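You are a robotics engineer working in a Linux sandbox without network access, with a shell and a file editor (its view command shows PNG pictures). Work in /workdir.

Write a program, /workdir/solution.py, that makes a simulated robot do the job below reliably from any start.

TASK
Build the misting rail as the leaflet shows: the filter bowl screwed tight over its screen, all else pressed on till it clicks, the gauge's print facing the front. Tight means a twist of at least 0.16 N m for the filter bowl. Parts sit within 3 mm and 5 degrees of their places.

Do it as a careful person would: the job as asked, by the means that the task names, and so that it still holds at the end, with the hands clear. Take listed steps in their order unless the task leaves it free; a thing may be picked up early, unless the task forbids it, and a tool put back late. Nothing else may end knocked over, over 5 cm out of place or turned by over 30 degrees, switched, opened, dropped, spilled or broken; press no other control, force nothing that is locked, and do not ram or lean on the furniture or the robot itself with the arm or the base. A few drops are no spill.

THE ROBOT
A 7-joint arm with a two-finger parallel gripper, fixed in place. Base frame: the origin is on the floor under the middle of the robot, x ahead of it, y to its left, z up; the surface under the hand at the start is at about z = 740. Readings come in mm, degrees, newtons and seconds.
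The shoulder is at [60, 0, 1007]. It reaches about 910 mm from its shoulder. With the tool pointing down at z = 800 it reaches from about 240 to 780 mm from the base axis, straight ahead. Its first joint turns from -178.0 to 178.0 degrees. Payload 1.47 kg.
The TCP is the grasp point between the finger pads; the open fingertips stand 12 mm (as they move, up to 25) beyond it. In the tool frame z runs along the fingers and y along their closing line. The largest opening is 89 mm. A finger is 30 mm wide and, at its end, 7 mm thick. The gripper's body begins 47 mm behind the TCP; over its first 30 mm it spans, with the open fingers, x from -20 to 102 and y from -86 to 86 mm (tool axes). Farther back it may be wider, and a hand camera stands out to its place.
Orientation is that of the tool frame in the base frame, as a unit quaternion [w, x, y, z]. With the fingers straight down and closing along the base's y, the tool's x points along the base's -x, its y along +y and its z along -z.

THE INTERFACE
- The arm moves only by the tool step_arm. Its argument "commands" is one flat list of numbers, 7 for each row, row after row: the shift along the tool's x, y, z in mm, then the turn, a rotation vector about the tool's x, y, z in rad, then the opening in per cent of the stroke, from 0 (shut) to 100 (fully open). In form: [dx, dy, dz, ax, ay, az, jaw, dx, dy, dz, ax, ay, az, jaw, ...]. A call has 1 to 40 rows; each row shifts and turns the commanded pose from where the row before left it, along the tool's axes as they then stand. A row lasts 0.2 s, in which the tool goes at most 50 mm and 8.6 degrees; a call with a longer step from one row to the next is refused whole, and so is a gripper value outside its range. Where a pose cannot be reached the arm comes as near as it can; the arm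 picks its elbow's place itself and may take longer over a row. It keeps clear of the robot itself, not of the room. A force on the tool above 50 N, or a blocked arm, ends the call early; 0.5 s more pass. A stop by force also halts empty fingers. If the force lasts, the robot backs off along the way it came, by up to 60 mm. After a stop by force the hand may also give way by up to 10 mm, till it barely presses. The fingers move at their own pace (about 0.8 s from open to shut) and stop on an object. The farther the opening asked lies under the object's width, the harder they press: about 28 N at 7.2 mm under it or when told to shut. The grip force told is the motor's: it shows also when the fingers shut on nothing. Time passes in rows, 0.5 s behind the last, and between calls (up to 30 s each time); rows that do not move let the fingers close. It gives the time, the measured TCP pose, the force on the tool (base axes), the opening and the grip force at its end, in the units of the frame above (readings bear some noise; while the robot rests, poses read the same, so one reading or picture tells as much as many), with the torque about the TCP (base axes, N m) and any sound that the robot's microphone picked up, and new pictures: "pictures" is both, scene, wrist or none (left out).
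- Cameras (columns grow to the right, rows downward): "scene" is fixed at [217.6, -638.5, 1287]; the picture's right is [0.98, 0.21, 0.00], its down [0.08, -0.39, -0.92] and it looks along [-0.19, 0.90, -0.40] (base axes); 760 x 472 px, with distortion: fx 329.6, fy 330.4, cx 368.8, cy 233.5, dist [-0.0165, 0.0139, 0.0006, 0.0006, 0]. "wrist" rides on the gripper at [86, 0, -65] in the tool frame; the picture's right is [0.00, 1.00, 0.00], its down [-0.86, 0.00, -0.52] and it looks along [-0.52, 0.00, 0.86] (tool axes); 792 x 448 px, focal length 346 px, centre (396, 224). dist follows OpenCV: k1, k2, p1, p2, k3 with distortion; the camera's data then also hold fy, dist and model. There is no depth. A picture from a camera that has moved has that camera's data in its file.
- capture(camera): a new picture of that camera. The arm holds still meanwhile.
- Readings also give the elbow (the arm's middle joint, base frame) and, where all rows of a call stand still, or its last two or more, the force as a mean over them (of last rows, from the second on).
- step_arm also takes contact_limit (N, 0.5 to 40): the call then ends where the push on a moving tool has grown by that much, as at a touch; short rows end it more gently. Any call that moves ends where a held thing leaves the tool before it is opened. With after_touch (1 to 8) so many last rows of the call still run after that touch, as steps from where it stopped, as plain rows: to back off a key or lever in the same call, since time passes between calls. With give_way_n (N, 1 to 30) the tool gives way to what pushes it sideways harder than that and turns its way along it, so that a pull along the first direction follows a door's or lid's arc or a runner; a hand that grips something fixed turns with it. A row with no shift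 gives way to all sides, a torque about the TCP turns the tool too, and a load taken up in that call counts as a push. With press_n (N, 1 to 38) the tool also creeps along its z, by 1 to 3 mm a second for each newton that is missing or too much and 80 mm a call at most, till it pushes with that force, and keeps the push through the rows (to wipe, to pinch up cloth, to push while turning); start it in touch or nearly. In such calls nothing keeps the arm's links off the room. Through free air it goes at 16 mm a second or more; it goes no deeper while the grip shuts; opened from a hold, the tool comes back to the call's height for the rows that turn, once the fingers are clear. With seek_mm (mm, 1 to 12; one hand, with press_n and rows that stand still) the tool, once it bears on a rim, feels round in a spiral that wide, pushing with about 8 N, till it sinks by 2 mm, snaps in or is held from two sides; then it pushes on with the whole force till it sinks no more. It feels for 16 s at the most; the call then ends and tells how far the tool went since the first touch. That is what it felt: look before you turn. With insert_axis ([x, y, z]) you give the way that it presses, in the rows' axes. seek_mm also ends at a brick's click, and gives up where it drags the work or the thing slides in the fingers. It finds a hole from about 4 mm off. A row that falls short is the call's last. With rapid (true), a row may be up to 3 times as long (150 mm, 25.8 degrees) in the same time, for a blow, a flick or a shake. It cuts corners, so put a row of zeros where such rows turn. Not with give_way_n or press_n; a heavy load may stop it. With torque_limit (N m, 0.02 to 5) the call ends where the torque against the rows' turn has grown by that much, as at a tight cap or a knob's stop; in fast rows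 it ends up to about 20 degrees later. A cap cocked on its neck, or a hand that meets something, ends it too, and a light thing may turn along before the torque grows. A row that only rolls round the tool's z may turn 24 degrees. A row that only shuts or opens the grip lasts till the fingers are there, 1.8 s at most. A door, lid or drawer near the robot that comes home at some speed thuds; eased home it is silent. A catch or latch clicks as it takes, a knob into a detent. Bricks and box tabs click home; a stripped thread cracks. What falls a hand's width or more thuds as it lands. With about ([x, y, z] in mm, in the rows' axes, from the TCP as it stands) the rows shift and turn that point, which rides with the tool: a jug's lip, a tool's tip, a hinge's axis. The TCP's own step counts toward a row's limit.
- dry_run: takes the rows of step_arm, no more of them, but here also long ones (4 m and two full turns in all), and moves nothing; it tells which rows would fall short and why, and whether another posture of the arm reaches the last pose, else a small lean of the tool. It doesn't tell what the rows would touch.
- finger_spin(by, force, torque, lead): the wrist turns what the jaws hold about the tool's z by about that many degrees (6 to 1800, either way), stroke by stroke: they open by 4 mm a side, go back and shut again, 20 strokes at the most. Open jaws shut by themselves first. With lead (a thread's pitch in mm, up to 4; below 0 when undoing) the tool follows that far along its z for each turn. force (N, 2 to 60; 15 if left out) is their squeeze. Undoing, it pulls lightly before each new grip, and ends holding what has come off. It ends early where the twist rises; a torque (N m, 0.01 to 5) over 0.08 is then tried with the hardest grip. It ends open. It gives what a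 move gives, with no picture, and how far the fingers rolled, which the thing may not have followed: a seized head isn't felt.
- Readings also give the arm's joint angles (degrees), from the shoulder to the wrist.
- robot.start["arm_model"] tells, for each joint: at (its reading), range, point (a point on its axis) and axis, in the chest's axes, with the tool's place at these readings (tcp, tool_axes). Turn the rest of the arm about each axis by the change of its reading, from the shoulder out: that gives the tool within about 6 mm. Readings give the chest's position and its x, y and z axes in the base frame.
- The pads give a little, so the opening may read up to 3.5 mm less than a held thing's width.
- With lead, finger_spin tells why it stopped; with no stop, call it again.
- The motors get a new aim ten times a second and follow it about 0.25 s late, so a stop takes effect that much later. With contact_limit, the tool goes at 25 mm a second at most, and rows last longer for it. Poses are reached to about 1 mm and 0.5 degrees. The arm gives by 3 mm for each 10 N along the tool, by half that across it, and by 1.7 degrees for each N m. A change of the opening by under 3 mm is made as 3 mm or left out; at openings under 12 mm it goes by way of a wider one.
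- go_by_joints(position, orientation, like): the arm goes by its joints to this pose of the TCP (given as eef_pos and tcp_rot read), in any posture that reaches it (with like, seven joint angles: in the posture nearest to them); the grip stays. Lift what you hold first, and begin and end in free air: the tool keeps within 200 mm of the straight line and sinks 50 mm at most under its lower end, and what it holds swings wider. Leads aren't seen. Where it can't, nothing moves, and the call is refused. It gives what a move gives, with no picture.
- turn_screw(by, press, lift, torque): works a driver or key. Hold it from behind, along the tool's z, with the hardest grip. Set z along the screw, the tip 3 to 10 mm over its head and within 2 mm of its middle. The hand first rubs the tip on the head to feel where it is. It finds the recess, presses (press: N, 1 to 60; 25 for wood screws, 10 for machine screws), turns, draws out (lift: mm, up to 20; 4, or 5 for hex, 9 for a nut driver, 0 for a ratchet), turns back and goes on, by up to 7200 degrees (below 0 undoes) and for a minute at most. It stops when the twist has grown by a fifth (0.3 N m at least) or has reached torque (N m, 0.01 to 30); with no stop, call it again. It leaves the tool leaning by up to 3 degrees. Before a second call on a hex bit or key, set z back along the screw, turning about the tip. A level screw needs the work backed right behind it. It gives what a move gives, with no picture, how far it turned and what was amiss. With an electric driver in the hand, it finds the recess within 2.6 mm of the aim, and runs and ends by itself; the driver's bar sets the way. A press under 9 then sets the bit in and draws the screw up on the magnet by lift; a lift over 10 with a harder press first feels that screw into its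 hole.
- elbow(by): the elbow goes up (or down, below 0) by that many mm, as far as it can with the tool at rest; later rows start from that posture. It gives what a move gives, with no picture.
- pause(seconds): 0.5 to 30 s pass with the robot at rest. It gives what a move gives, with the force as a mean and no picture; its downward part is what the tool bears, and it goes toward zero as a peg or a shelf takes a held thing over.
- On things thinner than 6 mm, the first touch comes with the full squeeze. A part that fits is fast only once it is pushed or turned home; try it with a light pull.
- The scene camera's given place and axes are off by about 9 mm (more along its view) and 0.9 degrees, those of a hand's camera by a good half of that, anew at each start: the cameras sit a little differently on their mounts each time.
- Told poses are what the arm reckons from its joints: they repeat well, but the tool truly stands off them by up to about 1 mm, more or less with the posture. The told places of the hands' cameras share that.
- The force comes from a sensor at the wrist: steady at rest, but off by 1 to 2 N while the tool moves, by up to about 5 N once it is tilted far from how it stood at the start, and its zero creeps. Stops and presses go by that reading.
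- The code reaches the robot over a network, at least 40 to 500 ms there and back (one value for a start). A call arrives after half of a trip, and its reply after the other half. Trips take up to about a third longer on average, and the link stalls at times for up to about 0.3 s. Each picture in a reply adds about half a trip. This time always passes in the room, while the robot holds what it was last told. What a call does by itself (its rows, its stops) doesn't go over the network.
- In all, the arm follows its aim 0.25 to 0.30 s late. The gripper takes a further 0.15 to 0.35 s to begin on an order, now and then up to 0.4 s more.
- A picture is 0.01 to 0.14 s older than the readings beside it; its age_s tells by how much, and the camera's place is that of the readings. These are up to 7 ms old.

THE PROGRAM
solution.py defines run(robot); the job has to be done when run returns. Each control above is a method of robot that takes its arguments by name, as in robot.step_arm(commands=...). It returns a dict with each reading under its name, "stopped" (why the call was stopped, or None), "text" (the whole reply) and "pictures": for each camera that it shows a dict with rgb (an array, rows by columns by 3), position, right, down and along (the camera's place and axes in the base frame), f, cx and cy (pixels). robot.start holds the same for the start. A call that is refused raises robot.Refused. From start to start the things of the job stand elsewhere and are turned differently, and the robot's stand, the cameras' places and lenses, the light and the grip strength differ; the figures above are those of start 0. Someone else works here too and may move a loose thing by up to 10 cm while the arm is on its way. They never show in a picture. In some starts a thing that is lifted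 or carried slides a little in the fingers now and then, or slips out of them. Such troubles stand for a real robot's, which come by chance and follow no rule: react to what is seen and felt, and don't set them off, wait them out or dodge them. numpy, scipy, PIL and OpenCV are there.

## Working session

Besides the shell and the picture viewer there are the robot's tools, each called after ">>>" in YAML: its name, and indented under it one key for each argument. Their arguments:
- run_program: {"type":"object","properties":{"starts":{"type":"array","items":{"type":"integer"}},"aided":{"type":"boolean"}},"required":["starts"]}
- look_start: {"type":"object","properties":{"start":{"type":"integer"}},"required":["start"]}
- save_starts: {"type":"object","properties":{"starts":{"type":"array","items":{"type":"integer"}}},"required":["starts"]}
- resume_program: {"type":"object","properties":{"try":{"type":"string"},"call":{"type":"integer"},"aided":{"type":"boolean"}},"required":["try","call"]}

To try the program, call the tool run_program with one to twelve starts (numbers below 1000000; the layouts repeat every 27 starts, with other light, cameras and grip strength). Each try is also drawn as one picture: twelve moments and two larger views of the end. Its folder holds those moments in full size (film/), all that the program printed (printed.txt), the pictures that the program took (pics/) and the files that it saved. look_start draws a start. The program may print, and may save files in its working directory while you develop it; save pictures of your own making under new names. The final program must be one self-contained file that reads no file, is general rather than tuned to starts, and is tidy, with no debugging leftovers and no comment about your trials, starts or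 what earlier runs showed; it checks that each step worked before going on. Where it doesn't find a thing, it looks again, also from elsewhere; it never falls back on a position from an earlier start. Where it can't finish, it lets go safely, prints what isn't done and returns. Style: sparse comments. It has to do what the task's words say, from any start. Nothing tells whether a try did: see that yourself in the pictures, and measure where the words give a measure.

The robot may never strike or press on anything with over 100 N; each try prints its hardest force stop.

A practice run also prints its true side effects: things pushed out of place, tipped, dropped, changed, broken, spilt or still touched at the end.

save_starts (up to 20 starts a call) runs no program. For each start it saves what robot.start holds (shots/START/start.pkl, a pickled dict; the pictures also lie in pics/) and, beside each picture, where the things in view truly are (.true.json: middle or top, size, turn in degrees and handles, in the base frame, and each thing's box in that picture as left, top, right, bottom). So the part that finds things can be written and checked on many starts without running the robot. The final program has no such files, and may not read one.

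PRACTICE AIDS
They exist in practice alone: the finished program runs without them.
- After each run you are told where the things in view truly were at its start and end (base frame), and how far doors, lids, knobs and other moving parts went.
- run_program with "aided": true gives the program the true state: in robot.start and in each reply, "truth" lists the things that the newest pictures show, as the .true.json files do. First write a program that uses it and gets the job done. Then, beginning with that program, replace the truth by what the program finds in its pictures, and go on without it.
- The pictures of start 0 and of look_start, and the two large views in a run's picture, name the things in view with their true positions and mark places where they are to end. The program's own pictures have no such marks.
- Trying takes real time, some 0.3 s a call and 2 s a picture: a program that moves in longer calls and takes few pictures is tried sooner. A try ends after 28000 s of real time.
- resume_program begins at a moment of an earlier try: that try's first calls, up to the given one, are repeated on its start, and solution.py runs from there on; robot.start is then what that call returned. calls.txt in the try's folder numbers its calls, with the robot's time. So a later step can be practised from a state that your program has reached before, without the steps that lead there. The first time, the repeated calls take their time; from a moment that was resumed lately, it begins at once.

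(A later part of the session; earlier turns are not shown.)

View /workdir/pics/m.png

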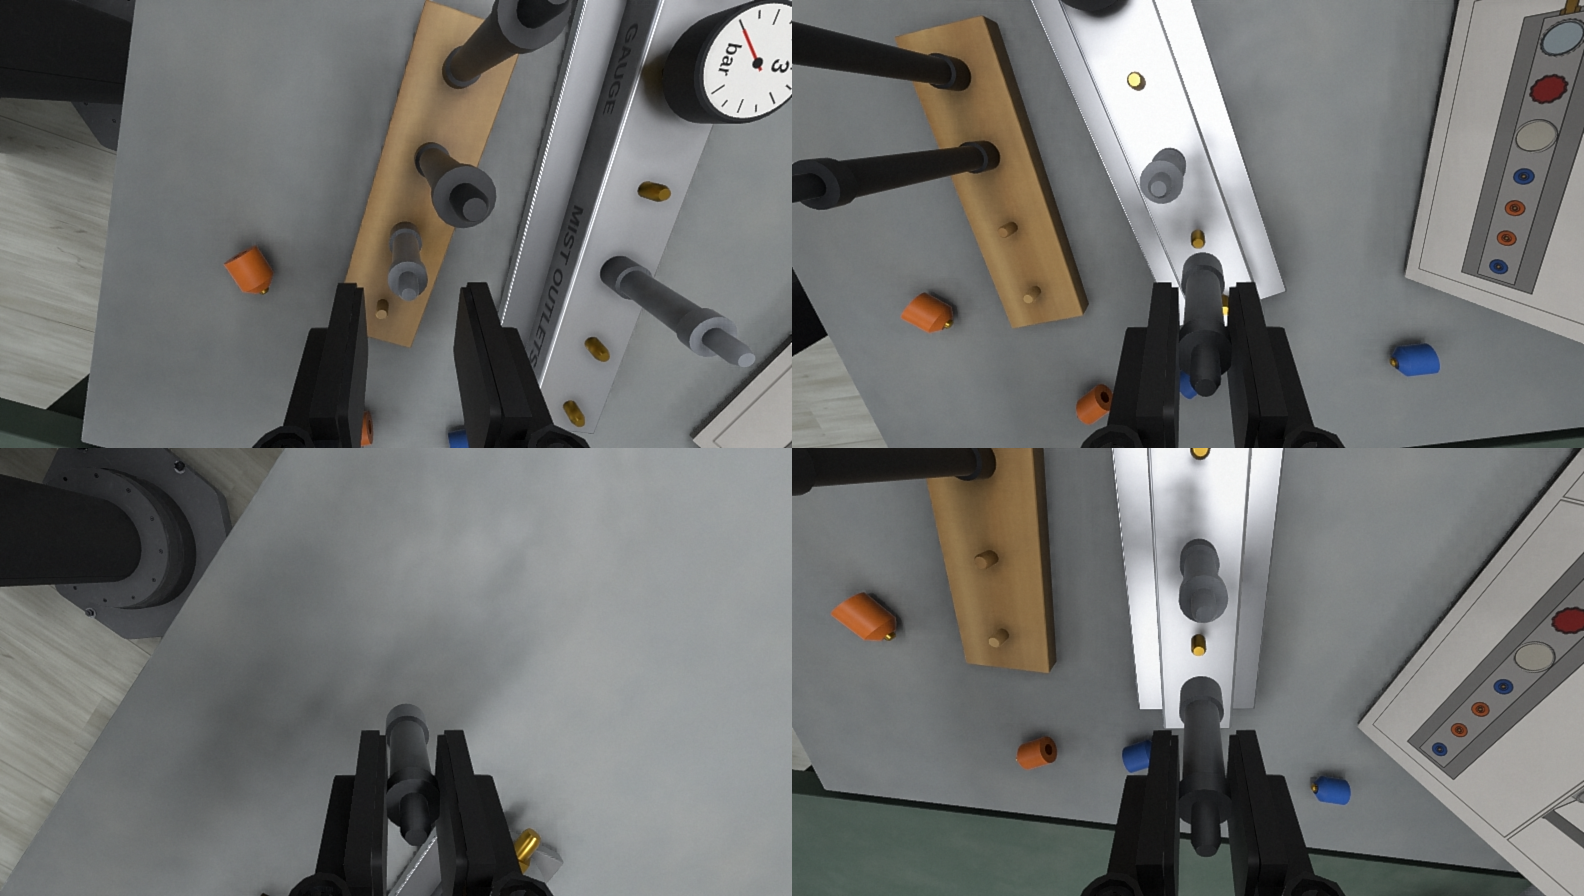

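View /workdir/runs/084_start415/film.png

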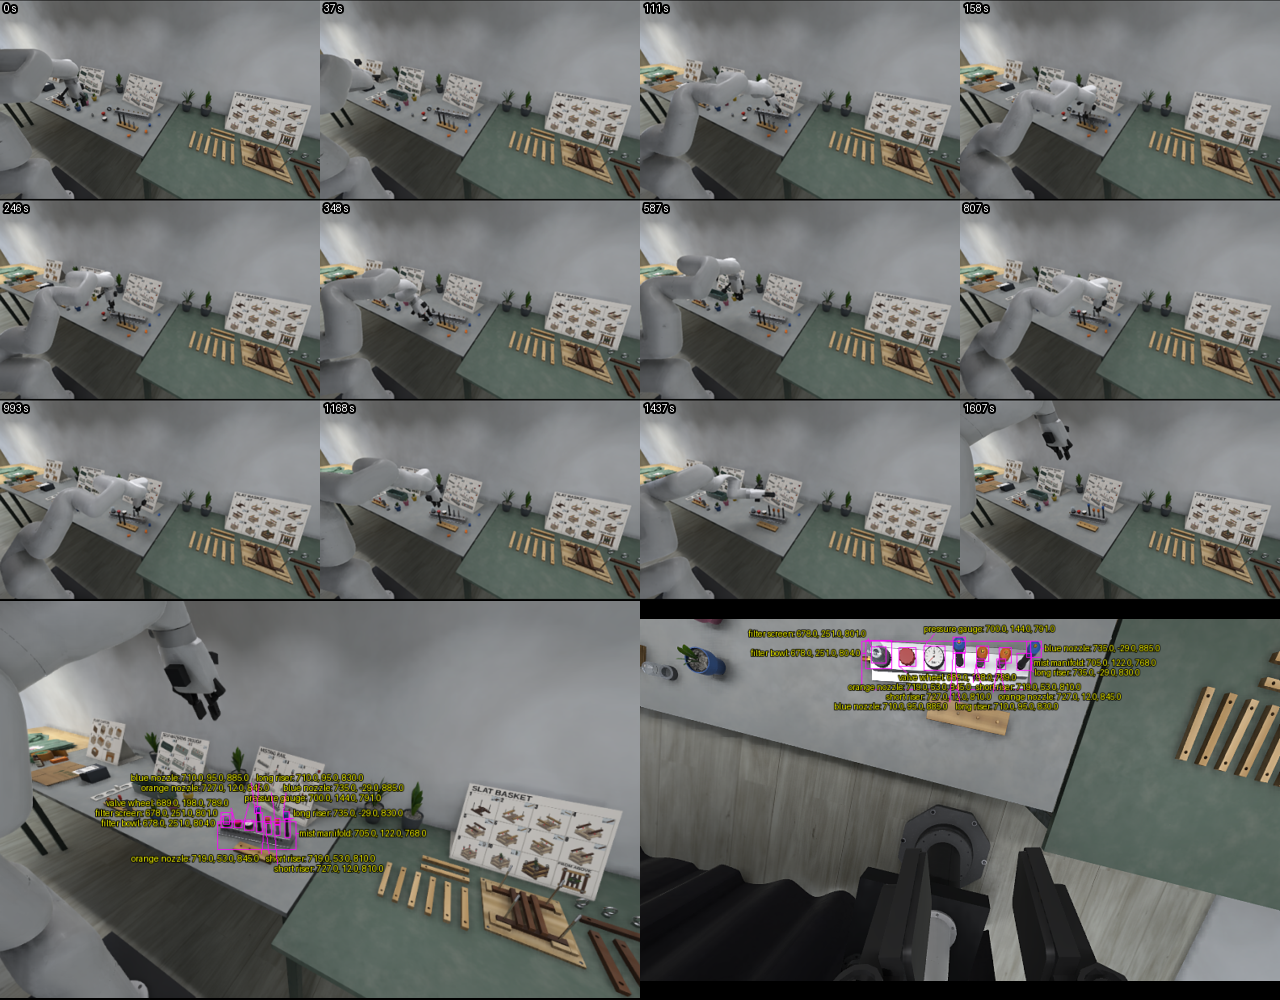

